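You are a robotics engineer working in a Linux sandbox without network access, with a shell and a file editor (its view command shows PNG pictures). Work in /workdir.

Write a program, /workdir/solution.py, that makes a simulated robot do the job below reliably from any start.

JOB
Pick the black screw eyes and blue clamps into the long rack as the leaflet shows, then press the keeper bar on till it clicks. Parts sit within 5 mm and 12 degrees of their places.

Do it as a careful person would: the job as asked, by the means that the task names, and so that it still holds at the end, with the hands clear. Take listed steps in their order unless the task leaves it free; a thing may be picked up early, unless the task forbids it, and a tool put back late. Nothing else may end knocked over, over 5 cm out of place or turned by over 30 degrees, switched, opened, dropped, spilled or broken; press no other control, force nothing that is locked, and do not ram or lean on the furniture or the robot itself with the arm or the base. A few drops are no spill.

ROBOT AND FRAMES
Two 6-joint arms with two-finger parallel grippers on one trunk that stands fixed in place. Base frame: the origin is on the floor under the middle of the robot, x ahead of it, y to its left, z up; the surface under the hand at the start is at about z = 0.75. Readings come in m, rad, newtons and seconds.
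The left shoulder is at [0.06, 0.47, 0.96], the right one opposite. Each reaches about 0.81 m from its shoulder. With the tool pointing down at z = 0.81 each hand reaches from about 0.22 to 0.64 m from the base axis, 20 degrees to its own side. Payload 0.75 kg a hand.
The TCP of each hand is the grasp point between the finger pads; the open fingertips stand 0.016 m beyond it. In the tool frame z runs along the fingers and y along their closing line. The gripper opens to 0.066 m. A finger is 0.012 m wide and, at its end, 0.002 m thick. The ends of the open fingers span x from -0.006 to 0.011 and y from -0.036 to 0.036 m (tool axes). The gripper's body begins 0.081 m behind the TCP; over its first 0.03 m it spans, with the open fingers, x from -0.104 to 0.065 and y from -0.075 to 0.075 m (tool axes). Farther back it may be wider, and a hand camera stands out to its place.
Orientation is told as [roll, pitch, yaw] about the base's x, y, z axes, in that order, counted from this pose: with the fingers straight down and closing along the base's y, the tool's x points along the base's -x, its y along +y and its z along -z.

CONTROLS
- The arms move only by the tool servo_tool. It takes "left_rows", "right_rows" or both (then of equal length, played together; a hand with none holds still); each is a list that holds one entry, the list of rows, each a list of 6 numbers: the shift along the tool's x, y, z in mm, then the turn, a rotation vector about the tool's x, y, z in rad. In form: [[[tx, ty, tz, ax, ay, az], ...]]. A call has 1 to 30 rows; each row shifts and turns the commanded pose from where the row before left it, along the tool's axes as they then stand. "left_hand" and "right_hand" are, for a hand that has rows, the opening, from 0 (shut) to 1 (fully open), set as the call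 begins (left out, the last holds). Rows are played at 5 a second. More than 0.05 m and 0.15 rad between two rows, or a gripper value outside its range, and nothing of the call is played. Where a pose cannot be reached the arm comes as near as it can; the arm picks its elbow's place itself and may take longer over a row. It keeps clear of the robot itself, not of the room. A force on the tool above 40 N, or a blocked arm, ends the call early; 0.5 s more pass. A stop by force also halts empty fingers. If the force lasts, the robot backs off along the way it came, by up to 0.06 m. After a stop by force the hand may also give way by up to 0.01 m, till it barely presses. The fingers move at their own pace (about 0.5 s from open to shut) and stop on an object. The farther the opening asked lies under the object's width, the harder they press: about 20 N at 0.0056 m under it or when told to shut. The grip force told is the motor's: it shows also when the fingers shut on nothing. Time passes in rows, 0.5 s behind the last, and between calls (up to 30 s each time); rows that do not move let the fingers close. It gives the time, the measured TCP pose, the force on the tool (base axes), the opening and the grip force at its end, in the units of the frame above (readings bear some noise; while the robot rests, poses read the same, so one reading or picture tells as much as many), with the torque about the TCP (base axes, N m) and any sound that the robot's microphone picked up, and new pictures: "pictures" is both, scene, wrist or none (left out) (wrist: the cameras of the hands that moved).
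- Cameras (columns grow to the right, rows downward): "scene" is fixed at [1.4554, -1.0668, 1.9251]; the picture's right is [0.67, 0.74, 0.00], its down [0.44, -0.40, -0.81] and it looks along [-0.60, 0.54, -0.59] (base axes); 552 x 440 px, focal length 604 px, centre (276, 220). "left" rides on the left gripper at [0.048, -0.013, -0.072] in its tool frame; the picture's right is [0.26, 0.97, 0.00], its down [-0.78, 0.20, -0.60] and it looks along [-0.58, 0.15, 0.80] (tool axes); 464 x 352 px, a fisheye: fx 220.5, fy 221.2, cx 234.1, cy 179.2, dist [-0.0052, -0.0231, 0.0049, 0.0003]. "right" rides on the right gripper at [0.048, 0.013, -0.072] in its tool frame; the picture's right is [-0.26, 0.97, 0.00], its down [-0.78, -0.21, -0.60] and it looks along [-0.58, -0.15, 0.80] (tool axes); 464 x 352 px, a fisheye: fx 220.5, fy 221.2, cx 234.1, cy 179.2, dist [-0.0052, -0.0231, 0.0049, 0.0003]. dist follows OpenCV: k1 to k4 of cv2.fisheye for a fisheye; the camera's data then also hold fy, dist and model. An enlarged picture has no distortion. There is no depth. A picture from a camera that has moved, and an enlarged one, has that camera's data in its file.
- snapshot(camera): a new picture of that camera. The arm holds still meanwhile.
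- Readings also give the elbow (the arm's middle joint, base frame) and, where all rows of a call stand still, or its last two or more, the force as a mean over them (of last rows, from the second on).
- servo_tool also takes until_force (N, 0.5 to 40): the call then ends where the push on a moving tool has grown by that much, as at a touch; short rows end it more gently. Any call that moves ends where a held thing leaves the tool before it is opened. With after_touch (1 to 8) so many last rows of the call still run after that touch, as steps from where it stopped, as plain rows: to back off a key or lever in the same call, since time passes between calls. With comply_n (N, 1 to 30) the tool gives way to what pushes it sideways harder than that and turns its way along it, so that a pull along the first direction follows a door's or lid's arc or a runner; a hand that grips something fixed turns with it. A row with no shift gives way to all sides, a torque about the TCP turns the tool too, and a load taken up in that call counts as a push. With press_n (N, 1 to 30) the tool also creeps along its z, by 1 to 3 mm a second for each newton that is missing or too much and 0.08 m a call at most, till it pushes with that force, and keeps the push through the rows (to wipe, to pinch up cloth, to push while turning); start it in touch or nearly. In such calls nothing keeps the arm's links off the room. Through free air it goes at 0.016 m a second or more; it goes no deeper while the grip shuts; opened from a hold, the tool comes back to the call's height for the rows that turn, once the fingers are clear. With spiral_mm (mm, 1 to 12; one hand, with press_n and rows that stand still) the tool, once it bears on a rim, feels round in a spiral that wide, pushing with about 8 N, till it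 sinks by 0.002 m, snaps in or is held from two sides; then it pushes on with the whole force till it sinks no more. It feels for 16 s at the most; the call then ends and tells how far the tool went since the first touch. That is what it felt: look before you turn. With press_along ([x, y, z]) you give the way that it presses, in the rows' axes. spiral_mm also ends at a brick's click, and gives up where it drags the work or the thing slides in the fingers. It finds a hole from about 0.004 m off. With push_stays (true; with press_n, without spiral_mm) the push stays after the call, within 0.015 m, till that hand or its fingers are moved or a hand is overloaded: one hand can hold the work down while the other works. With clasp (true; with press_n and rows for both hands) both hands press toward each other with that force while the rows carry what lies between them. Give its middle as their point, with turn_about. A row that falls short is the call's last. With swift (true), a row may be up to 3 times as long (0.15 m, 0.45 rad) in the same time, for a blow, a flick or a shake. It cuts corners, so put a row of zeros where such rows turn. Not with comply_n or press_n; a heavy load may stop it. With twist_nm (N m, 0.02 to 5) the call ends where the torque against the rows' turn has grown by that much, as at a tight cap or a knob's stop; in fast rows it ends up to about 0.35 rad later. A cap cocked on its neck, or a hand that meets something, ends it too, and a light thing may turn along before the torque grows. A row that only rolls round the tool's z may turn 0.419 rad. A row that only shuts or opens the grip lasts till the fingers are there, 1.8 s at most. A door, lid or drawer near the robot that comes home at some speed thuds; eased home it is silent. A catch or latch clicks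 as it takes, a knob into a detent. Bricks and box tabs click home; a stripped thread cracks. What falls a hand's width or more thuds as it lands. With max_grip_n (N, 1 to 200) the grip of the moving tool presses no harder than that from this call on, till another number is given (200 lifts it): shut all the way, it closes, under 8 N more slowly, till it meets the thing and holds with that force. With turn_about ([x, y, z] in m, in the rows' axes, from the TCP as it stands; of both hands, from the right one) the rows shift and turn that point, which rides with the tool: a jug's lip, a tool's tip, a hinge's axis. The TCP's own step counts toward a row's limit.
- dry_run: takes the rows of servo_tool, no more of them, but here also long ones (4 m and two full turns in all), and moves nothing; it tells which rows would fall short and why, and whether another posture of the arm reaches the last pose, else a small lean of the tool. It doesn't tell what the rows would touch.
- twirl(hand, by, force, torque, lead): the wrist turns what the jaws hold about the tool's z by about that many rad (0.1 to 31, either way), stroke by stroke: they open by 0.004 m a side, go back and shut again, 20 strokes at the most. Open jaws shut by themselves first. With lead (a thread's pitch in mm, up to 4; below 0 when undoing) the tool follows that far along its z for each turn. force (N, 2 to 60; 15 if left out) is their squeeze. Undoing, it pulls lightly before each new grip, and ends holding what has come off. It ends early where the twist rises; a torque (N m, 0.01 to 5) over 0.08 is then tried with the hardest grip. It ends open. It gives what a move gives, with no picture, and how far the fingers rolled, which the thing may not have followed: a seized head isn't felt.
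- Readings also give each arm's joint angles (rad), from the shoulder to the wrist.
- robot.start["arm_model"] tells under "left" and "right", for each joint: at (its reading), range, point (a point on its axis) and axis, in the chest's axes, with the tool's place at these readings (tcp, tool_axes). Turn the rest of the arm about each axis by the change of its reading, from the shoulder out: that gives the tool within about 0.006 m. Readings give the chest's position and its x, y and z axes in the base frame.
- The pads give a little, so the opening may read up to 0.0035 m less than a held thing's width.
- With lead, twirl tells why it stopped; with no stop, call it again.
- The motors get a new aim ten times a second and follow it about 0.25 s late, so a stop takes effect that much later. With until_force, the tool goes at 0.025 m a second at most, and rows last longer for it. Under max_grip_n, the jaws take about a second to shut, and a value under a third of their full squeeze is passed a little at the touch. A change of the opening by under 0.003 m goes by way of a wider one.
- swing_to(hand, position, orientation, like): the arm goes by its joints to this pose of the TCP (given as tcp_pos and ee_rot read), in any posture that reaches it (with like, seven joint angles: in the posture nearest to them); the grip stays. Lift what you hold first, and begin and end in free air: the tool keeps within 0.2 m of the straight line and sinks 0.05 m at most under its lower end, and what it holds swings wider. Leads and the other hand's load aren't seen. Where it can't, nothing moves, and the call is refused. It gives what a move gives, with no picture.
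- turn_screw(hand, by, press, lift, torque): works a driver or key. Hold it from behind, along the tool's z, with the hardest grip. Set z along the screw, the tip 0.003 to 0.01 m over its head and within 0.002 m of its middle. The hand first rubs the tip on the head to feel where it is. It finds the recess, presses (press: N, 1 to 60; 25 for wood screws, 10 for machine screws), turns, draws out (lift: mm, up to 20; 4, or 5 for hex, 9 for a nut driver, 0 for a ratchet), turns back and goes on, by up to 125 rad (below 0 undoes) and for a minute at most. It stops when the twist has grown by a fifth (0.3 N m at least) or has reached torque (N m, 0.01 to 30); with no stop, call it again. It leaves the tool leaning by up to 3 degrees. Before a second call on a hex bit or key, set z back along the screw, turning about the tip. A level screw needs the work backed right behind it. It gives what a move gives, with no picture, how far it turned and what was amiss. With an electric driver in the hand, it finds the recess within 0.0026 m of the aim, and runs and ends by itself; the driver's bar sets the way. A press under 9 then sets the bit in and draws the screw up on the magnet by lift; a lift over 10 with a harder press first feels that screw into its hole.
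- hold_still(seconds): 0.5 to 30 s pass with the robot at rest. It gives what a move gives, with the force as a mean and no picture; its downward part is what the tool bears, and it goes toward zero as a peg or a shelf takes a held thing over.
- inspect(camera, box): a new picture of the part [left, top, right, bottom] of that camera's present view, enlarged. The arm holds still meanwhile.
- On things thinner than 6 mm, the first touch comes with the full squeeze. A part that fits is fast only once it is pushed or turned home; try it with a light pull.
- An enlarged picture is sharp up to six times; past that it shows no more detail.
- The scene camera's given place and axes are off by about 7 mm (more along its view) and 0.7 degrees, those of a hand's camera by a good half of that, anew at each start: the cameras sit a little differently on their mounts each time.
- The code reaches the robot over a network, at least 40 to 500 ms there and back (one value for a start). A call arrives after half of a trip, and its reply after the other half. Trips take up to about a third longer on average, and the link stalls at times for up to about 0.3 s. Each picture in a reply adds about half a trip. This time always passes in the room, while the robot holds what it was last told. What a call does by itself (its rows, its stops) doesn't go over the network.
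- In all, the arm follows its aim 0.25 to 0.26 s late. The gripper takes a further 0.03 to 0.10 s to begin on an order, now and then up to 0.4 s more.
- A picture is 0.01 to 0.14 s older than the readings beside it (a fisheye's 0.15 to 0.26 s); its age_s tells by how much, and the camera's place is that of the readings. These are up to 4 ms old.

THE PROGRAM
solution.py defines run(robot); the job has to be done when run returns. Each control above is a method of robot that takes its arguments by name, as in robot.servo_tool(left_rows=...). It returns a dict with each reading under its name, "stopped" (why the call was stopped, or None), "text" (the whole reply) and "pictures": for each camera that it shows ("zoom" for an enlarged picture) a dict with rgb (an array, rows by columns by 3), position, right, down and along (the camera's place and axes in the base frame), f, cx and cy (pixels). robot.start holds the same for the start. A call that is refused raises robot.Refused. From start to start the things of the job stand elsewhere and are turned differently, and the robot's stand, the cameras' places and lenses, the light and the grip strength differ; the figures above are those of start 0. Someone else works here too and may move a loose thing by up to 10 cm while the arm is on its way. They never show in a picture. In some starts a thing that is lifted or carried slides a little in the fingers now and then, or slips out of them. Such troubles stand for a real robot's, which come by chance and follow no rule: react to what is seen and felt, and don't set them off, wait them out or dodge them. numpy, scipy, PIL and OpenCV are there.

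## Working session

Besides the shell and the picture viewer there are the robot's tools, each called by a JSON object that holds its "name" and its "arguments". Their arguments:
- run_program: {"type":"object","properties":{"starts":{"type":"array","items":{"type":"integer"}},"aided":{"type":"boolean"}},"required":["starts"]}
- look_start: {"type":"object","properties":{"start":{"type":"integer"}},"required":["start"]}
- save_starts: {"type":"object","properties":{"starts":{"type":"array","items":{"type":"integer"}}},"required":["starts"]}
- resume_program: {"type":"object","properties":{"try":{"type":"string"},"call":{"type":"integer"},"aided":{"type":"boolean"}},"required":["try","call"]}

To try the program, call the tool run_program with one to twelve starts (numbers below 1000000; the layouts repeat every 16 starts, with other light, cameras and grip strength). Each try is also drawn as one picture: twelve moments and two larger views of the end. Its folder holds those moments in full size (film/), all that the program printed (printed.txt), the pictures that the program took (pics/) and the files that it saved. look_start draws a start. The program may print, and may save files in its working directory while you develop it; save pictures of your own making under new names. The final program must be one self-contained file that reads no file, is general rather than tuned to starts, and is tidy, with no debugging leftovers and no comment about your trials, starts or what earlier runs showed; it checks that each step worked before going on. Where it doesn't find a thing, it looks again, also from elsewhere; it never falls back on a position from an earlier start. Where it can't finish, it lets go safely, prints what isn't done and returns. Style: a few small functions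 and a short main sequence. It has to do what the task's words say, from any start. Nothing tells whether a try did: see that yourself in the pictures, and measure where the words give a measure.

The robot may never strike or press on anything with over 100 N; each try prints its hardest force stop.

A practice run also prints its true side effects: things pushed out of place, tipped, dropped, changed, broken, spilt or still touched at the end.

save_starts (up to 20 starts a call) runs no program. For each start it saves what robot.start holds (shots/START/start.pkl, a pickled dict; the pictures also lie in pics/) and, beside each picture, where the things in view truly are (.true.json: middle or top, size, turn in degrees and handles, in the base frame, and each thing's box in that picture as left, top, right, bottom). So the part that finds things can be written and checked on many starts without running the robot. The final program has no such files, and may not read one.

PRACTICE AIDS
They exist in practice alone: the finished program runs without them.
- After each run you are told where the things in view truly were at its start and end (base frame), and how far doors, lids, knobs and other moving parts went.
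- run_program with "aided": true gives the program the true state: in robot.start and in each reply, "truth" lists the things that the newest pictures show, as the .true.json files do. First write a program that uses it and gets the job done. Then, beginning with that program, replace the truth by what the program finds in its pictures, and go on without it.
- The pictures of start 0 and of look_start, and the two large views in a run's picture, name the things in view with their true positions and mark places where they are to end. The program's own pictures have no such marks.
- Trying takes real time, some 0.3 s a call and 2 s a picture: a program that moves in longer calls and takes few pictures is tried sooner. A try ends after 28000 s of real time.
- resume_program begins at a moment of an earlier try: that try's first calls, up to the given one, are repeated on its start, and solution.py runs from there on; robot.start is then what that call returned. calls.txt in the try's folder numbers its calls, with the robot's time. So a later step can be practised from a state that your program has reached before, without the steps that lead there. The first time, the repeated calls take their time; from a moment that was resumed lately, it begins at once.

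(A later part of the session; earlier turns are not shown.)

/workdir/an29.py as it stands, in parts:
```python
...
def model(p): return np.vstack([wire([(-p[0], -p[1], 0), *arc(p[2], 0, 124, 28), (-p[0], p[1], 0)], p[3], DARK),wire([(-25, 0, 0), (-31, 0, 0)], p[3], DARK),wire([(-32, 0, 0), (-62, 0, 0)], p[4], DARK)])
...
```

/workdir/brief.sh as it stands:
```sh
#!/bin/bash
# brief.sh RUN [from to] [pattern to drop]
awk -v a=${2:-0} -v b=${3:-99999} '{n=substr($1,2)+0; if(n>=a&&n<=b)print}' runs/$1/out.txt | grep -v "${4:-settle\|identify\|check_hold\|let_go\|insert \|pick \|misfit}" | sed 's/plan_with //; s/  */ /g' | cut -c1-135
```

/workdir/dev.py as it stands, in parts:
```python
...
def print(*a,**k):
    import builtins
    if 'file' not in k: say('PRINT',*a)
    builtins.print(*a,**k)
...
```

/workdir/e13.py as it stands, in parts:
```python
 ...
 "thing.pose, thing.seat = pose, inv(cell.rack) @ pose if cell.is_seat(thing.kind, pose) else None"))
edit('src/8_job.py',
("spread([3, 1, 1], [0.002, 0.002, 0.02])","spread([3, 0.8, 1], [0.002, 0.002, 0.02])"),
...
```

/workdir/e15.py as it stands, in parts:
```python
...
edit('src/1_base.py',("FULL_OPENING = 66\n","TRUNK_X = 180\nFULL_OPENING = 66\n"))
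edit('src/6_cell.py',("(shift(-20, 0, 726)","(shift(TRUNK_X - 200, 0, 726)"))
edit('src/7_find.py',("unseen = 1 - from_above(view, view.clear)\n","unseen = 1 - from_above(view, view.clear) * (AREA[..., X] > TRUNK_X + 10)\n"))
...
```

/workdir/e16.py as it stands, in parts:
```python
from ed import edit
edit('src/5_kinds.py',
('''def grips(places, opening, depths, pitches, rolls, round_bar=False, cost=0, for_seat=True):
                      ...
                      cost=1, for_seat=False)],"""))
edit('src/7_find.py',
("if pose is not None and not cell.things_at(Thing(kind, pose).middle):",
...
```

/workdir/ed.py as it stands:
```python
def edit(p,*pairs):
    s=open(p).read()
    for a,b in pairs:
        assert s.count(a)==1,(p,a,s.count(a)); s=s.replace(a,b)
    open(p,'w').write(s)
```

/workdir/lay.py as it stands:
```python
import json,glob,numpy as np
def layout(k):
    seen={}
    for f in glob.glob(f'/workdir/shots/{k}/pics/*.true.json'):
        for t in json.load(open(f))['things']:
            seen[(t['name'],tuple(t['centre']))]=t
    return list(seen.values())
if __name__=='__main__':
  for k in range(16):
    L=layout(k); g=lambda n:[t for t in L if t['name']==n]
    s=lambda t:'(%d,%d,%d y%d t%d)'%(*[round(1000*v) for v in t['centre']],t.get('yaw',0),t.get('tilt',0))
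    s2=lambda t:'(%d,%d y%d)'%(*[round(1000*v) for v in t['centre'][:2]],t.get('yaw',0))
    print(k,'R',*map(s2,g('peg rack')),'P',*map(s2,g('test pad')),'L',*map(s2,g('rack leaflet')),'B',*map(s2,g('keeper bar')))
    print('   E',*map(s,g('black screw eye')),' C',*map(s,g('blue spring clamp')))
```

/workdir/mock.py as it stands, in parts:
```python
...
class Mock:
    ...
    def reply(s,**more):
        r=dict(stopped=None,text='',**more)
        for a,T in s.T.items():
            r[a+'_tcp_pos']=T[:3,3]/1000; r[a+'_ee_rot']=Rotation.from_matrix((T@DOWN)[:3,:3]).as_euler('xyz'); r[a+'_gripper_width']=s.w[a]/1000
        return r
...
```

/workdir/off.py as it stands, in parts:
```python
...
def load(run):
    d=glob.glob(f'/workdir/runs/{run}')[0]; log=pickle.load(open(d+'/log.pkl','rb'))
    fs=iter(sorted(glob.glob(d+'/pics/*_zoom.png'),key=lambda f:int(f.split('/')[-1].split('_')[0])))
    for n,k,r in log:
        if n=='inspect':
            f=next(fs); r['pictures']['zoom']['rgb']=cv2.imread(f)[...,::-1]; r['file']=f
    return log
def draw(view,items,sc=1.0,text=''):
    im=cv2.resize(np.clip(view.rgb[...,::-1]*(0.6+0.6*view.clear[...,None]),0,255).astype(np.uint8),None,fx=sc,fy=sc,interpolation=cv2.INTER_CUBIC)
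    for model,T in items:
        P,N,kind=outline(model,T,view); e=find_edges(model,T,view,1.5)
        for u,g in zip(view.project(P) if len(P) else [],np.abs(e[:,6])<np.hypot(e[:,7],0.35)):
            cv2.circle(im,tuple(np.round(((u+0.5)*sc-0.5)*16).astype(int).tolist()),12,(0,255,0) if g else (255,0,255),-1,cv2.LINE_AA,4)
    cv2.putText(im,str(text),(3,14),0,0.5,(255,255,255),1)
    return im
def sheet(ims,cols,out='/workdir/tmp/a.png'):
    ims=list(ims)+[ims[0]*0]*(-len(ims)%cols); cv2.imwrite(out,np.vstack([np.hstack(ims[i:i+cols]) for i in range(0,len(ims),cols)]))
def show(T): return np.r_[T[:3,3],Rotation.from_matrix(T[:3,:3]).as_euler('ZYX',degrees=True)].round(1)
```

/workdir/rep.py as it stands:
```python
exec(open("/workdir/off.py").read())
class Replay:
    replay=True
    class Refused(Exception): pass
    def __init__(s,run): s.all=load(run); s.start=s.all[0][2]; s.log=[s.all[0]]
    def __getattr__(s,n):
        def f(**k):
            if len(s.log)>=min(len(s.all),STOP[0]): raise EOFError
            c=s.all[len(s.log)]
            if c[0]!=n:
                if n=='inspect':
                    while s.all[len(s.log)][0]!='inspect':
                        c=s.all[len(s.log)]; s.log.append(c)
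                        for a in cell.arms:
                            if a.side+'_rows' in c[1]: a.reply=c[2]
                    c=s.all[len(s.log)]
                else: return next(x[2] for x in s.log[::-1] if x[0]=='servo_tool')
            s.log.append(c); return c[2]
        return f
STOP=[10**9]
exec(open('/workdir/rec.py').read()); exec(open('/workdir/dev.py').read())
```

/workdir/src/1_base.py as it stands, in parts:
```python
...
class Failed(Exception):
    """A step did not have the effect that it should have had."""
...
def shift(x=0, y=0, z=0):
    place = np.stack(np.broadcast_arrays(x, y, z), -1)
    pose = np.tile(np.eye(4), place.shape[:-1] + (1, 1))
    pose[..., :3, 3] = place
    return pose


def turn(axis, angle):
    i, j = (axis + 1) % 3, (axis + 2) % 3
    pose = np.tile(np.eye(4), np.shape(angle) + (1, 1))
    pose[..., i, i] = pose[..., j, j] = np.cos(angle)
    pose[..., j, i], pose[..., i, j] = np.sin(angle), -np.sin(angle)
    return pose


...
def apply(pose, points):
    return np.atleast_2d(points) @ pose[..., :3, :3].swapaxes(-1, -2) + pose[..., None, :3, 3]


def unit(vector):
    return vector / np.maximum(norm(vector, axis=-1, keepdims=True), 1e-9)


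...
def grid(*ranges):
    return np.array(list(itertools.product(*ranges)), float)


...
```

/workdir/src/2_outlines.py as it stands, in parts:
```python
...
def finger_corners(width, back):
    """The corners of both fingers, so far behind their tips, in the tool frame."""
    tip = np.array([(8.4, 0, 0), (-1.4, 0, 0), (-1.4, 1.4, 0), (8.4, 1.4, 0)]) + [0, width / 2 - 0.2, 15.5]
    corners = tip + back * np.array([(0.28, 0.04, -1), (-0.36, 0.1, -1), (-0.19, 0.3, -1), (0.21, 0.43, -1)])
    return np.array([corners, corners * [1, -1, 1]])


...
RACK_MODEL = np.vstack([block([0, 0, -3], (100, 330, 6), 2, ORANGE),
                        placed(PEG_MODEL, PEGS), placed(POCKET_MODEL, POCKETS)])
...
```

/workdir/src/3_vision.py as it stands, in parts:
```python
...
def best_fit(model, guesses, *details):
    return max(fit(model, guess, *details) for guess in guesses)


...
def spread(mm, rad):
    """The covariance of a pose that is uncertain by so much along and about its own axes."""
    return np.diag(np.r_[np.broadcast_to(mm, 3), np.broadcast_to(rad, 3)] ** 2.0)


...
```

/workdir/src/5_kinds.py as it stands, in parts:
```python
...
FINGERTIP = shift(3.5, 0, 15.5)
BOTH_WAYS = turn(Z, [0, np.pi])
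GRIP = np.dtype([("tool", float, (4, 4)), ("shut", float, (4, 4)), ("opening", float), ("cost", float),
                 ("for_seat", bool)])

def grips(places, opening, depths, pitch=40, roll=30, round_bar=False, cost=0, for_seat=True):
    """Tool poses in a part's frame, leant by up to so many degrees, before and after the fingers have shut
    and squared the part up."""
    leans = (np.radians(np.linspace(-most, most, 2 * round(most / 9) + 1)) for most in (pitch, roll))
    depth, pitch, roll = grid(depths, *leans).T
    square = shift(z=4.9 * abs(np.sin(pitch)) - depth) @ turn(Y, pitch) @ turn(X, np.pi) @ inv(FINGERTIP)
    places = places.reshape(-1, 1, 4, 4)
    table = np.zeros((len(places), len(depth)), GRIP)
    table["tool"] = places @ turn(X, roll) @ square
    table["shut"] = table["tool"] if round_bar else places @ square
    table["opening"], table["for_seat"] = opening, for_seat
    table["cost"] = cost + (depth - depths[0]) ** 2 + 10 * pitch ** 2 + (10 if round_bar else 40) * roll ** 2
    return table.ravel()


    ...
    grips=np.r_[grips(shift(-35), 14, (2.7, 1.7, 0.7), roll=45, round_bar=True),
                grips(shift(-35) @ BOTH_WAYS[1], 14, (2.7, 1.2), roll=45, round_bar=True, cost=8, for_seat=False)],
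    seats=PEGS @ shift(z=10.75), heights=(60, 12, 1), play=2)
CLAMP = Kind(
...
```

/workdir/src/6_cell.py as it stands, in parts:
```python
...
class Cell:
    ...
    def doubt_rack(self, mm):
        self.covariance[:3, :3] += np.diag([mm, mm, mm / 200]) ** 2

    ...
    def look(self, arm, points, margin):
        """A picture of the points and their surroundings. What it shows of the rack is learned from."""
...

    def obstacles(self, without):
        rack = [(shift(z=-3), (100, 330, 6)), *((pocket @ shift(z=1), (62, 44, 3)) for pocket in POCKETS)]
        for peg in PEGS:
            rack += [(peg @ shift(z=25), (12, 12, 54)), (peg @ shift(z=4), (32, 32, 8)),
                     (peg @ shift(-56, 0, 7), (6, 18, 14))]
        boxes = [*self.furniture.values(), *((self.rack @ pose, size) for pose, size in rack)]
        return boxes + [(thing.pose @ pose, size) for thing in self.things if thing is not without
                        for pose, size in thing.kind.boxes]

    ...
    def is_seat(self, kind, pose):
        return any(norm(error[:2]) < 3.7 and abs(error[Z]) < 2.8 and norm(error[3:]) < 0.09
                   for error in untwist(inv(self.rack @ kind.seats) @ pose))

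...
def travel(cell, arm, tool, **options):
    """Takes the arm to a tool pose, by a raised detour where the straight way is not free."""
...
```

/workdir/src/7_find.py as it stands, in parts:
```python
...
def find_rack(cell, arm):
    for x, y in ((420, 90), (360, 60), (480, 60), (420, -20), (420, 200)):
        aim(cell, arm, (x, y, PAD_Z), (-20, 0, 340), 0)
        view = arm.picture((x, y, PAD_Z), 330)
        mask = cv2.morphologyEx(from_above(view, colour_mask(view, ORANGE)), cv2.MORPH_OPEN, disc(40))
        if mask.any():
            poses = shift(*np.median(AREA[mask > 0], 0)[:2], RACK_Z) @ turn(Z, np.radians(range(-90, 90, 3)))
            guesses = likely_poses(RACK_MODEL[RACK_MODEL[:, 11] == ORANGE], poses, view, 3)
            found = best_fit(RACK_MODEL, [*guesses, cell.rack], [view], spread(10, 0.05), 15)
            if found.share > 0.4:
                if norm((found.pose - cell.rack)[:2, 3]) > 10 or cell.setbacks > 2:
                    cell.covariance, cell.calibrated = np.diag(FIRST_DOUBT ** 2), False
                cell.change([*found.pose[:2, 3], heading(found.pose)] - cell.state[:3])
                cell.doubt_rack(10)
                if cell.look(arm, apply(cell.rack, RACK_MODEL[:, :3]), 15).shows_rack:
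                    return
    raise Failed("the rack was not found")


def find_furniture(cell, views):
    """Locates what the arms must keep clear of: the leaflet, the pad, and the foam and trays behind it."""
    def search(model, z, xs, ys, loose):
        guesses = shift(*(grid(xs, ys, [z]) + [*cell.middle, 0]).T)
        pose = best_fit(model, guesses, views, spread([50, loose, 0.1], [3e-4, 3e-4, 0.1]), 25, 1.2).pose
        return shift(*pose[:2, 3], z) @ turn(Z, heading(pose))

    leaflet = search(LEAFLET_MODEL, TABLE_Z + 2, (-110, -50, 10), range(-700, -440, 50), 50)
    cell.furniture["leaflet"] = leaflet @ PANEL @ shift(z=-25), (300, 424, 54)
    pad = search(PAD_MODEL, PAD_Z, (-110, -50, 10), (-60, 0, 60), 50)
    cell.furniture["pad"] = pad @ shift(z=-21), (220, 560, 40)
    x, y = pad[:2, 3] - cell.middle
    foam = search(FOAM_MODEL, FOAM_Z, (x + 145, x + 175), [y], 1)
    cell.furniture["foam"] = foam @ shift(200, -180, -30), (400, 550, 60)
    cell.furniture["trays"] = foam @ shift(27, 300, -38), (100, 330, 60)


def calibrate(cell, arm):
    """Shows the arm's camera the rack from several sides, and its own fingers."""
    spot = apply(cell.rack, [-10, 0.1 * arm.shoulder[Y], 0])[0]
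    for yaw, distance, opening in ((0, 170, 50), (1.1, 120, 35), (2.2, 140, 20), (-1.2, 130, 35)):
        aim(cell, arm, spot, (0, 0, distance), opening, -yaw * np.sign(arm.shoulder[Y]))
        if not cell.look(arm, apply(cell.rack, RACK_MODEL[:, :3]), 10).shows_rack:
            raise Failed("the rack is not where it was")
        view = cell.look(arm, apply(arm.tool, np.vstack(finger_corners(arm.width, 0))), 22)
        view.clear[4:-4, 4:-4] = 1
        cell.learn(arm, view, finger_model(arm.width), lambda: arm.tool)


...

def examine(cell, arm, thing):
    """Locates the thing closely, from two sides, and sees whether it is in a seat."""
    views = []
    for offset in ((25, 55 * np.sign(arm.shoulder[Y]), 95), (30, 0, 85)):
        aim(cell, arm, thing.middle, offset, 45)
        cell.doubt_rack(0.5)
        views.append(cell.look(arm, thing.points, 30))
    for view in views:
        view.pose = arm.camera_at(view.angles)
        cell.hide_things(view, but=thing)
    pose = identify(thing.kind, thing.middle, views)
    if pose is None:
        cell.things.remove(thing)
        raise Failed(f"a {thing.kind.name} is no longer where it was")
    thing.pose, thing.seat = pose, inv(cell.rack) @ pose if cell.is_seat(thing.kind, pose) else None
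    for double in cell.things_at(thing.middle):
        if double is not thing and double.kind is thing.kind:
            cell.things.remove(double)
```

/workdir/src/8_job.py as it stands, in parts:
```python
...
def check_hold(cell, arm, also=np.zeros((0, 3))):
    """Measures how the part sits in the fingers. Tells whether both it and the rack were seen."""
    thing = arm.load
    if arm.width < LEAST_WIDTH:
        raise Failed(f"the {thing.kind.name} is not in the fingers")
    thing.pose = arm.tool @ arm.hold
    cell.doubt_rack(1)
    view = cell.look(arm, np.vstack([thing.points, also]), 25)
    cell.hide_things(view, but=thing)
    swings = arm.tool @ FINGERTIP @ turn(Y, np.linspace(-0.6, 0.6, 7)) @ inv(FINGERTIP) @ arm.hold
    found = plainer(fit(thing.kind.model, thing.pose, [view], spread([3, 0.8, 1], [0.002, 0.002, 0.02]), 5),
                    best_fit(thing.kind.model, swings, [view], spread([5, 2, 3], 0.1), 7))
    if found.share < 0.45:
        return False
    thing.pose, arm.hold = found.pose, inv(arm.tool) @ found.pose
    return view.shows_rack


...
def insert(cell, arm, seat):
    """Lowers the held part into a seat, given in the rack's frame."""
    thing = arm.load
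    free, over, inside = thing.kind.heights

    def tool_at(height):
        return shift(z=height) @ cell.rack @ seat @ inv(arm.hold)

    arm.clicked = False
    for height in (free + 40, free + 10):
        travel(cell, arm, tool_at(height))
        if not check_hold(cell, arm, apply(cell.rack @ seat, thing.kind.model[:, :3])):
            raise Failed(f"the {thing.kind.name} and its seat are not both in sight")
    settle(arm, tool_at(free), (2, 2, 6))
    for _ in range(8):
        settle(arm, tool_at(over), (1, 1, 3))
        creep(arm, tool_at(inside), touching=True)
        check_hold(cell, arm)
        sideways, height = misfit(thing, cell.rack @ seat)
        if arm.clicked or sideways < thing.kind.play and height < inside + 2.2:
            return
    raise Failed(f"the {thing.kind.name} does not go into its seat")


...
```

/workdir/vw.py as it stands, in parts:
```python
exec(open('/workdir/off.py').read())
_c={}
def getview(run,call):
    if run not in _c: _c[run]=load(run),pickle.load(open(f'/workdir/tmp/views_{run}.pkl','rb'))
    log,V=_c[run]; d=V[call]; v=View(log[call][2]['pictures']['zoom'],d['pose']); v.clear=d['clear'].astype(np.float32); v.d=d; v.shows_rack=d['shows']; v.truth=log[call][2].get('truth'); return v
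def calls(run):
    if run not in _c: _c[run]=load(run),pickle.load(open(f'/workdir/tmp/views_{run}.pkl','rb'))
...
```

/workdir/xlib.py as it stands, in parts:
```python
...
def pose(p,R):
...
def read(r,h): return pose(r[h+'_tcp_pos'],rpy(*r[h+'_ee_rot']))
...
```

```bash
cd /workdir && cat > an44.py <<'E'
exec(open('vw.py').read())
for r,c0,cs in (('021_start47',75,(76,77,78,79)),('021_start47',149,(151,152,153)),('020_start19',None,(229,230,231,232,233))):
    calls(r); log,V=_c[r]; d=V[c0 or max(k for k in V if k<cs[0])]
    class R: start=log[0][2]
    cell=Cell(R); cell.state[:]=d['state']; arm=cell.arms[d['side']=='right']; pad=d['furn']['pad'][0]
    print([(t['centre'],t['yaw']) for t in log[0][2]['truth'] if t['name'] in('test pad','peg rack')],show(pad),show(cell.rack))
    for c in cs:
        if log[c][0]!='servo_tool': continue
        arm.reply=log[c][2]; T=arm.tool; P=apply(T,np.vstack(finger_corners(arm.width,0))); low=P[P[:,2].argsort()[:2]]
        B=apply(T,grid((-104,65),(-75,75),[-81])); 
        print(r,c,'w%.1f'%arm.width,np.round(arm.reply[arm.side+'_contact_force']),arm.reply[arm.side+'_wrist_torque'],'axis',T[:3,2].round(2),'low',low.round(1).tolist(),'in pad',(apply(inv(pad),low)[:,0]+110).round(1))
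    print(B.round().tolist())
E
python an44.py
```

```text
[([0.388, 0.077, 0.789], -91.0), ([0.34, 0.03, 0.755], -90.0)] [338.7  27.4 740.   -0.3   0.    0. ] [386.1  74.9 767.   -0.8   0.    0. ]
021_start47 76 w13.7 [1. 0. 4.] [-0.18, 0.05, 0.04] axis [-0.43  0.16 -0.89] low [[232.0, -86.3, 770.9], [228.3, -95.4, 771.0]] in pad [3.9 0.3]
021_start47 77 w12.9 [ 5. -2. 14.] [-0.24, 0.1, 0.15] axis [-0.42  0.16 -0.89] low [[228.7, -84.2, 763.0], [225.1, -93.3, 763.0]] in pad [ 0.7 -2.9]
021_start47 78 w12.8 [ 4. -4. 17.] [-0.25, 0.07, 0.15] axis [-0.42  0.17 -0.89] low [[228.7, -84.1, 762.9], [225.1, -93.2, 762.9]] in pad [ 0.6 -3. ]
021_start47 79 w0.0 [ 2. -0.  4.] [-0.06, -0.01, 0.06] axis [-0.42  0.17 -0.89] low [[215.2, -88.0, 759.7], [218.8, -78.9, 759.7]] in pad [-12.8  -9.2]
[[155.0, -175.0, 880.0], [280.0, -224.0, 811.0], [218.0, -18.0, 881.0], [342.0, -67.0, 812.0]]
[([0.388, 0.077, 0.789], -91.0), ([0.34, 0.03, 0.755], -90.0)] [338.9  26.9 740.   -0.3   0.    0. ] [387.   74.9 767.   -0.8   0.    0. ]
021_start47 151 w14.2 [-3. -5. -0.] [0.01, -0.13, -0.03] axis [-0.34  0.08 -0.94] low [[224.6, -88.6, 762.9], [223.3, -88.6, 763.4]] in pad [-3.7 -5. ]
021_start47 152 w13.0 [ 3. -4. 24.] [-0.38, 0.02, 0.17] axis [-0.32  0.1  -0.94] low [[226.6, -84.7, 762.4], [225.2, -84.7, 762.8]] in pad [-1.7 -3.1]
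021_start47 153 w12.2 [ -0. -10.  30.] [-0.07, -0.23, 0.09] axis [-0.33  0.1  -0.94] low [[226.5, -84.6, 762.3], [225.2, -84.6, 762.8]] in pad [-1.8 -3.1]
[[174.0, -194.0, 871.0], [316.0, -198.0, 821.0], [184.0, -26.0, 886.0], [326.0, -30.0, 836.0]]
[([0.388, 0.13, 0.789], -90.0), ([0.34, 0.13, 0.755], -90.0)] [341.8 126.7 740.    0.1   0.    0. ] [391.4 127.9 767.    0.4   0.    0. ]
020_start19 229 w21.9 [ 2. -1.  4.] [0.13, 0.01, 0.01] axis [-0.36 -0.07 -0.93] low [[230.1, 109.0, 770.8], [228.8, 109.4, 771.3]] in pad [-1.7 -3. ]
020_start19 230 w22.8 [ 2.  3. 16.] [0.1, 0.37, -0.09] axis [-0.37 -0.08 -0.93] low [[228.5, 107.6, 763.5], [227.2, 108.0, 764.0]] in pad [-3.3 -4.6]
020_start19 231 w22.9 [ 0.  4. 19.] [-0.08, 0.56, -0.11] axis [-0.37 -0.08 -0.93] low [[227.8, 105.7, 762.7], [226.5, 106.1, 763.2]] in pad [-4.  -5.3]
020_start19 232 w23.0 [ 0.  4. 21.] [-0.23, 0.4, 0.06] axis [-0.36 -0.08 -0.93] low [[227.2, 104.2, 762.0], [225.9, 104.5, 762.5]] in pad [-4.7 -5.9]
020_start19 233 w23.0 [ 0.  1. 24.] [0.06, 0.56, 0.03] axis [-0.36 -0.08 -0.93] low [[227.0, 103.3, 761.6], [225.7, 103.7, 762.1]] in pad [-4.8 -6.1]
[[341.0, 193.0, 813.0], [205.0, 233.0, 862.0], [304.0, 31.0, 842.0], [168.0, 71.0, 892.0]]
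```

```bash
cd /workdir && ./brief.sh 021_start47 330 362 "zzz" ; cat > an50.py <<'E'
exec(open('vw.py').read())
run='021_start47'; ims=[]
v=getview(run,348); d=v.d; log=_c[run][0]
print([(t['centre'],t['yaw']) for t in v.truth if t['name']=='peg rack'],show(d['rack']))
f=best_fit(RACK_MODEL,[d['rack']@shift(x,y,z) for x,y,z in grid((-8,0,8),(-8,0,8),(-5,5))],[v],spread(8,.03),10); print(show(f.pose),f.matched,f.share)
sheet([draw(v,[(RACK_MODEL,d['rack'])],1.5),draw(v,[(RACK_MODEL,f.pose)],1.5)],2)
E
python an50.py
```

```text
[330] identify clamp [367.1 54. 772.3] ok <369.3 55.0 772.3|-0.5 0.0 -0.0> plain n121/121 s0.83/0.91 
[330] examine L seated=True <-17.7 -20.8 5.3|0.3 0.0 -0.0> 
[330] transfer clamp<251.5 -202.5 761.5|102.4 0.0 -0.0>
[336] identify clamp [ 251.9 -204.5 761.5] ok <251.4 -202.9 766.2|102.4 -0.0 -0.0> plain n92/93 s0.74/0.86 
[336] examine R seated=False <-131.8 -280.4 -0.8|103.3 -0.0 -0.0> 
[336] plan 31.9 L grip<-17.3 -13.2 3.4|37.7 33.8 37.0> to<265.5 -120.4 767.1|60.0 0.0 0.0> 
[336] plan 5.2 R grip<-17.4 -12.9 2.0|18.5 19.7 10.6> to<367.9 -54.0 773.0|-0.9 0.0 0.0> 
[336] pick R clamp<251.4 -202.9 766.2|102.4 -0.0 -0.0>
[338] settle True x1 z806 [-1. 1.7 -0.7] 
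[341] settle True x2 z798 [-0.6 0.2 -0.1] 
[342] settle True x1 z784 [0.4 1.2 1. ] 
[345] check_hold w2.4 grip<-16.7 -13.6 1.8|15.5 20.0 -0.0> plain n24/24 s0.51/0.64 rack False n0 s0.00 
[345] plan 1.2 R grip<-17.4 -12.9 2.0|18.5 19.7 10.6> to<367.9 -54.0 773.0|-0.9 0.0 0.0> 
[345] insert R <-17.5 -129.9 6.0|0.0 0.0 0.0>
[348] learn R 3 False n97 s0.48 [0. 0. 0.]
[348] check_hold w2.4 grip<-17.0 -13.4 1.7|15.4 20.0 -0.0> plain n47/44 s0.94/0.96 rack False n97 s0.48 
[348] insert FAILED the blue clamp and its seat are not both in sight
[348] transfer FAILED the blue clamp and its seat are not both in sight
[348] PRINT Setback: the blue clamp and its seat are not both in sight.
[348] free_hands
[350] set_down R <250.9 -202.8 766.4|102.5 0.0 -0.0>
[353] check_hold w2.4 grip<-17.1 -13.5 1.7|15.3 20.0 -0.0> plain n30/30 s0.62/0.63 rack False n0 s0.00 
[354] settle True x1 z796 [-0.7 -2.8 -0.4] 
[355] let_go R
[([0.388, 0.077, 0.789], -91.0)] [387.3  75.5 767.   -0.9   0.    0. ]
[387.4  75.4 770.9  -1.1   1.4   1.8] 147.5 0.5923694779116466
```

View /workdir/tmp/a.png

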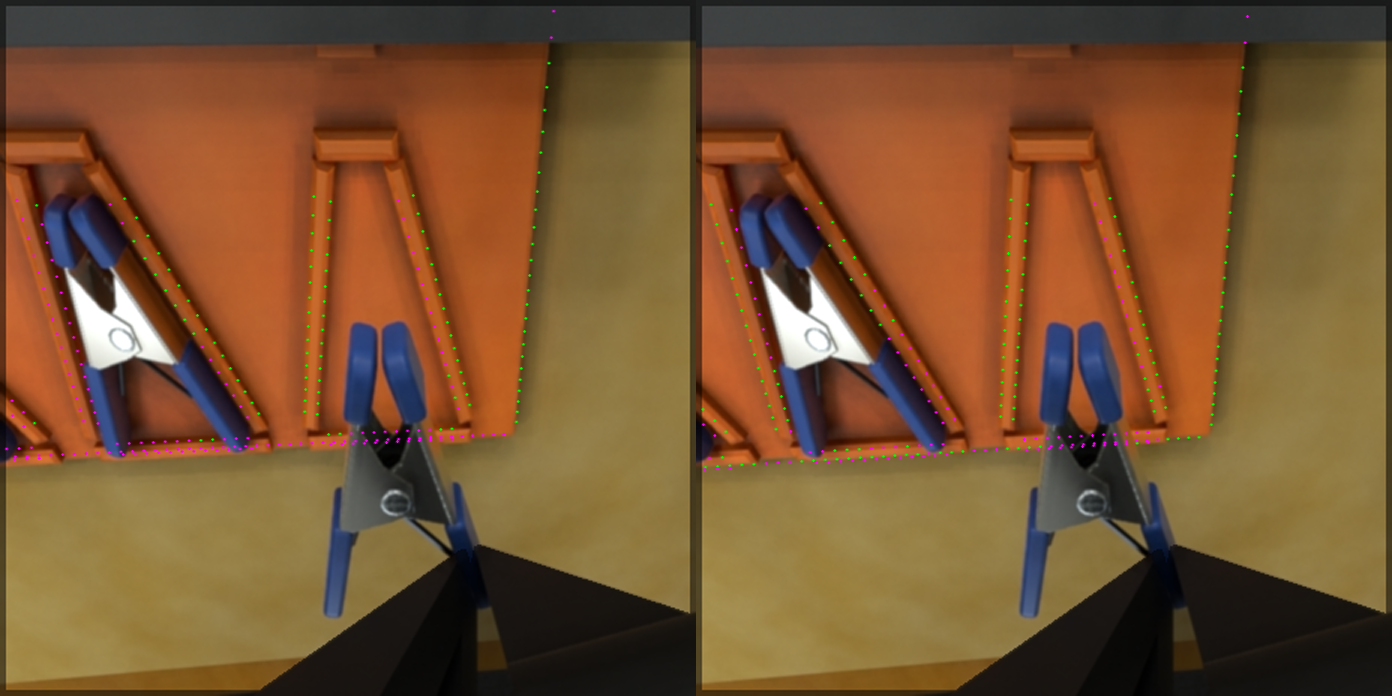

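```bash
cd /workdir && cat > an51.py <<'E'
import pickle,glob,re,collections
C=collections.Counter()
for f in sorted(glob.glob('tmp/views_021*.pkl')):
    V=pickle.load(open(f,'rb')); cs=sorted(V)
    for l in open('runs/'+f[10:-4]+'/out.txt'):
        if 'seated=True' in l:
            c=int(l[1:l.index(']')]); i=cs.index(c); C[V[cs[i-1]]['shows'],V[c]['shows']]+=1
print(C)
E
python an51.py; cat an39.py; cat an41.py; grep -h check_hold runs/021_*/out.txt | grep -o "\(plain\|FREE\) n[0-9/]* s[0-9./]*" | awk '{split(substr($3,2),a,"/"); s=($1=="plain")?a[1]:a[2]; h[int(s*10)]++} END{for(i=0;i<=10;i++)printf "%d:%d ",i,h[i]}'
```

```text
Counter({(True, True): 182})
__name__='x'; exec(open('mock.py').read())
def setup(k):
    m=Mock(k,''); cell=Cell(m); _robot[0]=Rec(m); cell.state[:3]=*m.rack[:2,3],heading(m.rack); cell.things=m.things
    cell.furniture.update(leaflet=(m.leaf@PANEL@shift(z=-25),(300,424,54)),pad=(m.pad@shift(z=-21),(220,560,40)),foam=(m.foam@shift(200,-180,-30),(400,550,60)),trays=(m.foam@shift(27,300,-38),(100,330,60)))
    return cell
if len(sys.argv)>1:
  for k in range(int(sys.argv[1]),16,2):
    cell=setup(k); out=[]
    for t in cell.things:
        P=[plan_pick(cell,a,t) for a in cell.arms]; p=min(P)
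        out.append('%s%.0f%s'%(t.kind.name.split()[-1][0],p.cost,p.arm.side[0].upper()+('' if p.cost>1e8 or cell.is_seat(t.kind,p.target) else '*')))
    print(k,*out)
import sys; sys.argv=sys.argv[:1]; exec(open('an39.py').read())
for r,c in (('020_start23',426),('020_start23',490),('020_start23',240),('020_start19',225)):
    V=pickle.load(open(f'tmp/views_{r}.pkl','rb')); d=V[min(k for k in V if k>c)]; log=pickle.load(open(f'runs/{r}/log.pkl','rb'))
    class R: start=log[0][2]; Refused=0
    cell=Cell(R); _robot[0]=Rec(R); cell.state[:]=d['state']; cell.furniture.update(d['furn']); cell.things=[Thing([k for k in KINDS if k.name==n][0],T) for n,T,h in (d if c!=490 else V[c])['things']]
    t=min(cell.things,key=lambda t:norm(t.middle-V[c]['tool'][:3,3]))
    if c==490: t.pose=shift(517,-132,757.3)@turn(Z,np.radians(-92.4))
    if c==240: t=min(cell.things,key=lambda t:t.pose[2,2])
    print(fmt(t),fmt(cell.furniture['foam'][0]@shift(-200)))
    for a in cell.arms: t0=time.time(); print('  ',fmt(plan_pick(cell,a,t)),round(time.time()-t0,1))
0:0 1:2 2:0 3:0 4:2 5:5 6:7 7:30 8:56 9:240 10:28 
```

```bash
cd /workdir && export OMP_NUM_THREADS=1 && (python an39.py 0 > tmp/p0 & python an39.py 1 > tmp/p1; wait; sort -n tmp/p0 tmp/p1 > tmp/plans_old) && python - <<'E'
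from ed import edit
edit('src/5_kinds.py',('''(10 if round_bar else 40) * roll ** 2''','''(20 if round_bar else 40) * roll ** 2'''),
('''                grips(shift(-35) @ BOTH_WAYS[1], 14, (2.7, 1.2), roll=45, round_bar=True, cost=8, for_seat=False)],
''','''                grips(shift(-35) @ BOTH_WAYS[1], 14, (2.7, 1.2), roll=45, round_bar=True, cost=8, for_seat=False),
                grips(ON_RING @ BOTH_WAYS[:, None], 13, [2.7], roll=18, cost=1, for_seat=False)],
'''),('''BOTH_WAYS = turn(Z, [0, np.pi])
''','''BOTH_WAYS = turn(Z, [0, np.pi])
ON_RING = turn(Z, np.radians(range(-90, 91, 30))) @ shift(12.95) @ turn(Z, np.pi / 2)
'''))
edit('src/6_cell.py',('''    def obstacles(self, without):''','''    def sees_rack(self, arm):
        return self.look(arm, apply(self.rack, RACK_MODEL[:, :3]), 12).shows_rack

    def obstacles(self, without):'''))
edit('src/7_find.py',('if cell.look(arm, apply(cell.rack, RACK_MODEL[:, :3]), 15).shows_rack:','if cell.sees_rack(arm):'),
('if not cell.look(arm, apply(cell.rack, RACK_MODEL[:, :3]), 10).shows_rack:','if not cell.sees_rack(arm):'),
('(220, 560, 40)','(225, 565, 40)'),
('''def examine(cell''','''def right_side_up(cell, pose):
    """The parts look alike from both sides. One that has tipped off the pad has its top side turned outward."""
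    pad, size = cell.furniture["pad"]
    outward = unit((pose - pad)[:2, 3] / np.square(size[:2]))
    return pose if pose[:3, Z] @ [*0.4 * outward, 1] > 0 else pose @ turn(X, np.pi)


def examine(cell'''),
('''    thing.pose, thing.seat = pose, inv(cell.rack) @ pose if cell.is_seat(thing.kind, pose) else None
''','''    thing.pose, thing.seat = right_side_up(cell, pose), None
    if cell.is_seat(thing.kind, thing.pose) and any(view.shows_rack for view in views):
        thing.seat = inv(cell.rack) @ thing.pose
'''))
edit('src/8_job.py',('''Tells whether both it and the rack were seen."""''','''Tells whether it was seen."""'''),
('''    if found.share < 0.45:
        return False
    thing.pose, arm.hold = found.pose, inv(arm.tool) @ found.pose
    return view.shows_rack
''','''    if found.share < 0.45:
        return False
    thing.pose, arm.hold = found.pose, inv(arm.tool) @ found.pose
    return True
'''),('''    for height in (free + 40, free + 10):
        travel(cell, arm, tool_at(height))
        if not check_hold(cell, arm, apply(cell.rack @ seat, thing.kind.model[:, :3])):
            raise Failed(f"the {thing.kind.name} and its seat are not both in sight")
''','''    travel(cell, arm, tool_at(free + 40))
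    cell.doubt_rack(2)
    if not cell.sees_rack(arm):
        raise Failed("the rack is not where it was")
    travel(cell, arm, tool_at(free + 10))
    if not check_hold(cell, arm, apply(cell.rack @ seat, thing.kind.model[:, :3])):
        raise Failed(f"the {thing.kind.name} is not to be seen in the fingers")
'''))
E
sed -i 's/(220,560,40)/(225,565,40)/' an39.py; time (python an39.py 0 > tmp/p0 & python an39.py 1 > tmp/p1; wait); sort -n tmp/p0 tmp/p1 > tmp/plans_new; paste tmp/plans_old tmp/plans_new | expand -t 45
```

```text
0 e0L e0L e0L b0L c9L c2L c1R                0 e0L e0L e0L b0L c9L c2L c1R
1 e0L e0L e0L b6R* c0R c0R c0R               1 e0L e0L e0L b6R* c0R c0R c0R
2 e0L e0L e5R* b6R* c0R c0R c12R*            2 e0L e0L e5R* b6R* c0R c0R c12R*
3 e0L e0L e1L b0L c0L c22L* c0R              3 e0L e0L e1L b0L c0L c22L* c0R
4 e0L e0L e1L b2L c10R c0L c2R               4 e0L e0L e1L b2L c10R c0L c2R
5 e0L e0L e0L b0L c1L c0L c2R                5 e0L e0L e0L b0L c1L c0L c2R
6 e0L e0L e3L b6R* c0R c1L c9R               6 e0L e0L e4L b6R* c0R c1L c9R
7 e0L e0L e0R b40R* c0R c15L* c0R            7 e0L e0L e0R b40R* c0R c15L* c0R
8 e0L e0L e5R* b0L c0L c0L c1L               8 e0L e0L e5R* b0L c0L c0L c1L
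9 e0L e0L e0L b1L c0R c0R c0R                9 e0L e0L e0L b1L c0R c0R c0R
10 e0L e0L e6L b1L c10L c0L c0L              10 e0L e0L e6R* b1L c10L c0L c0L
11 e0L e0L e0L b2L c0R c0L c0L               11 e0L e0L e0L b2L c0R c0L c0L
12 e0L e0L e6R* b7L c15R* c0L c5R*           12 e0L e0L e6R* b7L c15R* c0L c5R*
13 e0L e0L e0L b2L c0R c0L c0R               13 e0L e0L e0L b2L c0R c0L c0R
14 e0L e0L e0L b7L c0R c0L c0R               14 e0L e0L e0L b7L c0R c0L c0R
15 e0L e0L e7R b4L c0R c0L c1R               15 e0L e0L e5L* b4L c0R c0L c1R
real	0m21.371s
user	0m39.697s
sys	0m1.065s
```

```bash
cd /workdir && export OMP_NUM_THREADS=1 && (python mock.py 15; python mock.py 3) > tmp/m0 2>&1 & cd /workdir; export OMP_NUM_THREADS=1; (python mock.py 10; python mock.py 8 rack) > tmp/m1 2>&1; wait; cat tmp/m0 tmp/m1; grep -h "plan_with plan [0-9]" tmp/mock15.txt tmp/mock10.txt | head -24 | cut -c1-130
```

```text
The rack is filled and the keeper bar is on.
15 calls 328 cpu 43
Setback: the blue clamp sits askew in the fingers.
Setback: the rack is not where it was.
Setback: the rack is not where it was.
The rack is filled and the keeper bar is on.
3 calls 466 cpu 66
The rack is filled and the keeper bar is on.
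10 calls 345 cpu 47
Setback: the rack is not where it was.
The rack is filled and the keeper bar is on.
8 calls 398 cpu 53
[67]  plan_with plan 5.0 L grip<12.9 0.0 -2.7|90.0 0.0 -0.0> to<256.5 -73.1 763.9|-120.0 0.0 0.0> 
[67]  plan_with plan 5.0 R grip<12.9 0.0 -2.7|90.0 0.0 -0.0> to<256.5 -73.1 763.9|-120.0 0.0 0.0> 
[73]  plan_with plan 5.0 L grip<12.9 0.0 -2.7|90.0 0.0 -0.0> to<256.5 -73.1 763.9|-120.0 0.0 0.0> 
[81]  plan_with plan 4.0 L grip<12.9 0.0 -2.7|90.0 0.0 -0.0> to<256.5 -73.1 763.9|-120.0 0.0 0.0> 
[100]  plan_with plan 0.0 L grip<-35.0 0.0 -2.7|0.0 0.0 -0.0> to<414.3 117.0 777.8|-1.0 0.0 0.0> 
[100]  plan_with plan 4.0 R grip<-35.0 0.0 -2.7|0.0 0.0 -0.0> to<249.2 -60.4 763.9|180.0 0.0 0.0> 
[106]  plan_with plan 0.0 L grip<-35.0 0.0 -2.7|0.0 0.0 -0.0> to<414.3 117.0 777.8|-1.0 0.0 0.0> 
[114]  plan_with plan 0.0 L grip<-35.0 0.0 -2.7|0.0 0.0 -0.0> to<414.1 117.7 777.8|-1.0 0.0 0.0> 
[134]  plan_with plan 0.0 L grip<-35.0 0.0 -2.7|0.0 0.0 -0.0> to<414.6 164.1 777.8|-1.0 0.0 0.0> 
[142]  plan_with plan 0.0 L grip<-35.0 0.0 -2.7|0.0 0.0 -0.0> to<415.2 164.5 777.8|-1.1 0.0 0.0> 
[161]  plan_with plan 0.0 L grip<-35.0 0.0 -2.7|0.0 0.0 -0.0> to<415.6 211.0 777.8|-1.1 0.0 0.0> 
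[161]  plan_with plan 12.2 R grip<-35.0 0.0 -0.2|0.0 -30.0 -0.0> to<249.2 -60.4 763.9|180.0 0.0 0.0> 
[169]  plan_with plan 0.0 L grip<-35.0 0.0 -2.7|0.0 0.0 -0.0> to<415.8 211.1 777.8|-1.0 0.0 0.0> 
[189]  plan_with plan 2.4 L grip<-17.5 12.7 1.2|-13.1 -9.8 -10.2> to<369.7 54.5 773.0|-1.1 0.0 0.0> 
[189]  plan_with plan 0.0 R grip<-17.4 13.0 0.3|-14.9 0.0 -0.0> to<368.7 0.5 773.0|-1.1 0.0 0.0> 
[197]  plan_with plan 0.0 R grip<-17.4 13.0 0.3|-14.9 0.0 -0.0> to<369.0 0.9 773.0|-1.0 0.0 0.0> 
[217]  plan_with plan 0.0 L grip<-17.4 13.0 0.3|-14.9 0.0 -0.0> to<369.9 55.0 773.0|-1.0 0.0 0.0> 
[225]  plan_with plan 0.0 L grip<-17.4 13.0 0.3|-14.9 0.0 -0.0> to<369.7 55.0 773.0|-1.0 0.0 0.0> 
[248]  plan_with plan 31.9 L grip<-17.3 -13.2 3.4|37.7 33.8 37.0> to<264.9 -148.6 767.1|60.0 0.0 0.0> cpu2
[248]  plan_with plan 0.9 R grip<-17.4 -13.0 1.2|14.9 10.0 -0.0> to<367.5 -52.8 773.0|-1.2 0.0 0.0> 
[258]  plan_with plan 0.8 R grip<-17.4 -13.0 1.2|14.9 10.0 -0.0> to<367.5 -52.8 773.0|-1.2 0.0 0.0> 
[304]  plan_with plan 1.7 L grip<-8.0 0.6 -3.1|178.8 9.9 -7.1> to<415.0 164.4 815.0|89.0 0.0 0.0> 
[304]  plan_with plan 4.0 R grip<-8.0 0.0 -4.0|180.0 0.0 -0.0> to<263.8 -60.4 769.0|90.0 0.0 0.0> 
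[312]  plan_with plan 0.3 L grip<-8.0 0.6 -3.1|178.8 9.9 -7.1> to<414.9 164.6 815.0|89.0 0.0 0.0> 
```

```bash
cd /workdir && grep -v "settle" tmp/mock3.txt | grep -B12 -A22 -m1 "FAILED" | cut -c1-150; sed -n 1,200p mock.py | cut -c1-220
```

```text
[145]   misfit 0.35 0.9 <0.2 0.2 0.9|0.1 -0.0 0.0> 
[145]  let_go L
[152]   identify eye [399.  264.5 778.6] ok <413.7 264.4 777.9|0.1 0.0 -0.0> plain n228/228 s0.91/0.91 
[152]  examine L seated=True <26.0 135.3 10.9|0.1 0.0 -0.0> 
[152] transfer clamp<206.8 109.4 767.0|71.8 8.8 90.3>
[156]   identify clamp [206.2 107.4 767.3] ok <206.4 108.9 761.0|73.0 12.6 89.7> FREE n39/127 s0.33/0.68 
[156]  examine L seated=False <-181.1 -20.5 -6.0|73.1 12.6 -90.3> 
[156]  plan_with plan 23.1 L grip<-2.8 -2.3 1.1|-5.5 -3.4 -70.3> to<262.7 -48.5 771.8|131.2 9.9 -41.0> 
[156]  plan_with plan 29.1 R grip<-2.7 -1.8 2.0|165.1 0.0 60.0> to<265.6 10.7 771.8|41.2 9.9 -41.0> 
[156]  pick L clamp<206.4 108.9 761.0|73.0 12.6 -90.3>
[164]   check_hold w2.3 grip<0.6 -1.9 2.2|-170.5 6.2 -102.4> FREE n20/34 s0.34/0.49 rack False n0 s0.00 
[164]  plan_with plan inf 
[164]  transfer FAILED the blue clamp sits askew in the fingers
[164] PRINT Setback: the blue clamp sits askew in the fingers.
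[164] free_hands
[165]  set_down L <206.7 108.8 761.0|72.9 13.6 -90.2>
[169]   check_hold w2.3 grip<-2.2 -0.7 1.9|-4.7 -3.8 -71.8> FREE n35/46 s0.50/0.84 rack False n0 s0.00 
[171]  let_go L
[178] find_rack <387.3 129.3 767.0|-0.1 0.0 0.0>n486 s0.88 
[178] survey
[181]  identify bar [427.6  46.6 764. ] ok <423.5 49.4 776.2|-90.1 0.0 -0.0> plain n186/186 s1.00/0.99 
[182]  identify clamp [210.9 107.4 764. ] ok <206.4 108.4 758.6|73.4 0.0 0.0> plain n37/41 s0.77/0.76 
[183]  identify clamp [239.8 176.1 764. ] ok <236.2 175.0 765.8|169.7 0.0 -0.0> plain n50/51 s0.68/0.71 
[186]  identify bar [429.5  23.8 764. ] ok <422.3 50.2 777.9|90.0 0.0 0.0> plain n146/146 s1.00/1.00 
[187]  identify clamp [ 311.  -117.9  764. ] ok <316.1 -114.3 765.1|29.8 0.0 0.0> plain n71/70 s0.72/0.72 
[192]  identify clamp [253.8 183.2 764. ] ok <236.0 173.6 764.0|169.0 -0.0 0.0> plain n72/71 s0.73/0.72 
[197]  find_furniture leaflet<337.8 -419.8 752.0|-0.2 0.0 0.0> pad<339.0 129.5 740.0|-0.1 0.0 0.0> foam<684.0 -50.5 760.0|0.0 0.0 0.0> 
[197] transfer clamp<236.2 175.0 765.8|169.7 0.0 -0.0>
[202]   identify clamp [238.3 174.7 765.8] ok <237.2 175.7 766.6|168.9 0.0 0.0> plain n76/90 s0.68/0.60 
[202]  examine L seated=False <-150.1 45.9 -0.4|169.0 0.0 0.0> 
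[202]  plan_with plan 0.2 L grip<-17.4 13.0 0.3|-14.9 0.0 -0.0> to<369.7 107.8 773.0|-0.1 0.0 0.0> 
[202]  plan_with plan 6.8 R grip<-17.6 12.1 0.5|-14.9 0.0 -20.0> to<369.6 -0.2 773.0|-0.1 0.0 0.0> 
[202]  pick L clamp<237.2 175.7 766.6|168.9 0.0 0.0>
[210]   check_hold w2.3 grip<-17.3 13.1 0.1|-14.8 -0.0 0.0> plain n29/30 s0.72/0.71 rack False n35 s0.97 
[210]  plan_with plan 0.0 L grip<-17.4 13.0 0.3|-14.9 0.0 -0.0> to<369.7 107.8 773.0|-0.1 0.0 0.0> 
"""Crude kinematic stand-in for the robot, to smoke-test program logic offline: python mock.py LAYOUT [slip|move|rack]"""
exec(open('rep.py').read())
from lay import layout
class Mock:
    class Refused(Exception): pass
    def __init__(s,k,trouble):
        s.start=pickle.load(open(f'shots/{k}/start.pkl','rb')); s.trouble=trouble; s.n=0; s.carried=0
        s.arm={a:Arm(s,a,np.zeros((4,6))) for a in('left','right')}
        s.cmd={a:x.links(x.command)[1] for a,x in s.arm.items()}; s.T={a:x.reading for a,x in s.arm.items()}; s.w=dict(left=66,right=66); s.held={}
        L=layout(k); P=lambda t:shift(*np.multiply(t['centre'],1000))@turn(Z,np.radians(t.get('yaw',0))); g=lambda n:[t for t in L if t['name']==n]
        lev=lambda T,z:shift(z=z-T[2,3])@T
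        s.rack=lev(P(g('peg rack')[0])@turn(Z,np.pi/2),767); s.pad=lev(P(g('test pad')[0])@turn(Z,np.pi/2),761)
        s.leaf=lev(P(g('rack leaflet')[0])@turn(Z,np.pi/2) if g('rack leaflet') else s.pad@shift(y=-550),752); s.foam=shift(s.pad[0,3]+145,s.pad[1,3],790)
        s.things=[Thing(EYE,P(t)@turn(Z,np.pi)@shift(25.4)) for t in g('black screw eye')]+[Thing(BAR,P(g('keeper bar')[0]))]
        s.things+=[Thing(CLAMP,P(t)@shift(y=-7.8) if t.get('tilt',0)<80 else P(t)@shift(z=8.3)@turn(X,np.pi/2)@turn(Z,-0.2566)) for t in g('blue spring clamp')]
    def reply(s,**more):
        r=dict(stopped=None,text='',**more)
        for a,T in s.T.items():
            r[a+'_tcp_pos']=T[:3,3]/1000; r[a+'_ee_rot']=Rotation.from_matrix((T@DOWN)[:3,:3]).as_euler('xyz'); r[a+'_gripper_width']=s.w[a]/1000
        return r
    def fall(s,t):
        m=t.middle; yaw=np.arctan2(t.pose[1,0],t.pose[0,0]); q=apply(inv(s.rack),t.pose[:3,3])[0]
        z=767 if (abs(q[:2])<(50,165)).all() else 761 if (abs(apply(inv(s.pad),m)[0,:2])<(110,280)).all() else 750
        peg=norm(PEGS[:,:2,3]-q[:2],axis=1).min()<6
        t.pose=shift(*t.pose[:2,3],z+{EYE:2.75+8*peg,CLAMP:6,BAR:8+40*peg}[t.kind])@turn(Z,yaw)
    def servo_tool(s,**k):
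        a='left' if 'left_rows' in k else 'right'; A=s.arm[a]; more={}; text=''; stopped=None; s.n+=1
        if a+'_hand' in k:
            w=66*k[a+'_hand']
            if w>s.w[a] and a in s.held: s.fall(s.held.pop(a)[0])
            if w==0 and s.w[a]>5:
                tip=(s.T[a]@FINGERTIP@shift(z=-4))[:3,3]
                for t in s.things:
                    if overlap(tip[None],3.5,[(t.pose@p,z) for p,z in t.kind.boxes])>0: s.held[a]=t,inv(s.T[a])@t.pose
            s.w[a]={EYE:5,CLAMP:2.3,BAR:17.5}[s.held[a][0].kind] if a in s.held else w
        assert 1<=len(k[a+'_rows'][0])<=30
        for row in k[a+'_rows'][0]:
            assert norm(row[:3])<=50 and norm(row[3:])<=.15
            c=s.cmd[a]@twist(row); q=A.inverse(c)
            if norm((A.links(q)[1]-c)[:3,3])>3 or q[4]>2.2 or abs(q[5])>3.054 or abs(q-A.inverse(s.cmd[a])).max()>1: text='out of reach'; say('OUT OF REACH',str(q)); break
            s.cmd[a]=c
        s.T[a]=A.links(A.inverse(s.cmd[a])+[0,.014,.003,0,.004,0])[1]
        q=A.inverse(s.T[a]); old=getattr(A,'q',q); A.q=np.clip(old,q-FRICTION_SLACK,q+FRICTION_SLACK); s.T[a]=A.links(A.q)[1]
        if a in s.held:
            t,h=s.held[a]; t.pose=s.T[a]@h; s.carried+=1
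            if 'press_n' in k: more['heard']='snap'
            if s.trouble=='slip' and s.carried in(3,30): s.fall(s.held.pop(a)[0]); s.w[a]=0; stopped='left the tool'; t.pose=shift(-110,10,-6)@t.pose; s.fall(t)
            if s.trouble=='rack' and s.carried==12:
                D=shift(-30,40)
                for u in s.things:
                    if (abs(apply(inv(s.rack),u.middle)[0,:2])<(50,165)).all() and u is not t: u.pose=D@u.pose
                s.rack=D@s.rack
        if s.trouble=='move' and abs(s.w[a]-14)<.1: t=min(s.things,key=lambda t:norm(t.middle-s.T[a][:3,3])); t.pose=shift(10,-70)@t.pose; s.fall(t); s.trouble=''
        return s.reply(**more)|dict(text=text,stopped=stopped)
    def inspect(s,camera,box):
        A=s.arm[camera]; C=s.T[camera]@A.mount; u=(grid(box[::2],box[1::2])-[A.lens['cx'],A.lens['cy']])/A.lens['f']; assert box[2]>box[0] and box[3]>box[1],box
        u=unit(u)*np.tan(np.minimum(norm(u,axis=1,keepdims=True),1.134)); f=464/np.ptp(u,axis=0).max(); c=232-f*(u.max(0)+u.min(0))/2
        im=np.zeros((928,928,3),np.uint8); im[:]=(225,155,70); Ci=inv(C)
        def px(p): l=apply(Ci,p); return ((l[:,:2]/np.maximum(l[:,2:],5)*f+c)*2-.5).clip(-2e4,2e4),l[:,2]
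        def hull(p,col):
            p=np.array(p); z=apply(Ci,p)[:,2]; q=list(p[z>=10])+[a+(b-a)*(10-za)/(zb-za) for a,za in zip(p,z) for b,zb in zip(p,z) if za<10<zb]
            if len(q)>2: cv2.fillConvexPoly(im,cv2.convexHull((px(np.array(q))[0]*4).round().astype(np.int32)),col,8,2)
        def rods(m,T,col,r=0):
            p=apply(T,np.vstack([m[:,:3]+k*m[:,3:6] for k in(-.8,0,.8)])); u,z=px(p)
            for v,d,R in zip(u,z,np.tile(m[:,9]+r,3)):
                if d>10: cv2.circle(im,(int(v[0]*4),int(v[1]*4)),int(8*f*R/d),col,-1,8,2)
        B=lambda T,size:apply(T,grid(*[(-.5,.5)]*3)*size)
        hull(B(s.pad,(220,560,0)),(200,165,65)); hull(B(s.foam@shift(200,-180),(400,550,0)),(180,140,50)); hull(B(s.leaf,(193,420,0)),(210,210,205)); hull(B(s.leaf@PANEL,(297,420,0)),(210,210,205))
        hull(B(s.rack@shift(z=-3),(99,329,5)),(215,98,38))
        for p in POCKETS:
            for T,l in((shift(y=13.9)@turn(Z,-.263),48),(shift(y=-13.9)@turn(Z,.263),48),(shift(-29.5)@turn(Z,np.pi/2),36)): hull(B(s.rack@p@T@shift(z=3.2),(l,3.1,0)),(255,120,48))
        for p in PEGS: hull(apply(s.rack@p,arc(16.6,7,count=25)),(255,120,48))
        for t in s.things:
            if t.kind is not BAR: rods(t.kind.model,t.pose,(45,45,45) if t.kind is EYE else (40,55,120))
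        rods(RACK_MODEL[RACK_MODEL[:,11]==WHITE],s.rack,(215,205,195))
        for t in s.things:
            if t.kind is BAR: hull(t.hulls[0],(50,28,12)); hull(t.hulls[0][1::2],(60,60,62))
        for fg in np.concatenate([finger_corners(s.w[camera],b) for b in(0,70)],1): hull(apply(s.T[camera],fg),(35,35,35))
        return dict(pictures=dict(zoom=dict(rgb=cv2.resize(im,(464,464),interpolation=cv2.INTER_AREA),f=f,cx=c[0],cy=c[1])))
if __name__=='__main__':
    k=int(sys.argv[1]); m=Mock(k,(sys.argv+[''])[2]); Rec.save=lambda s:0; t=time.time(); dev(m,_run,f'tmp/mock{k}.txt')
    print(k,'calls',len(_robot[0].log),'cpu %.0f'%(time.time()-t))
```

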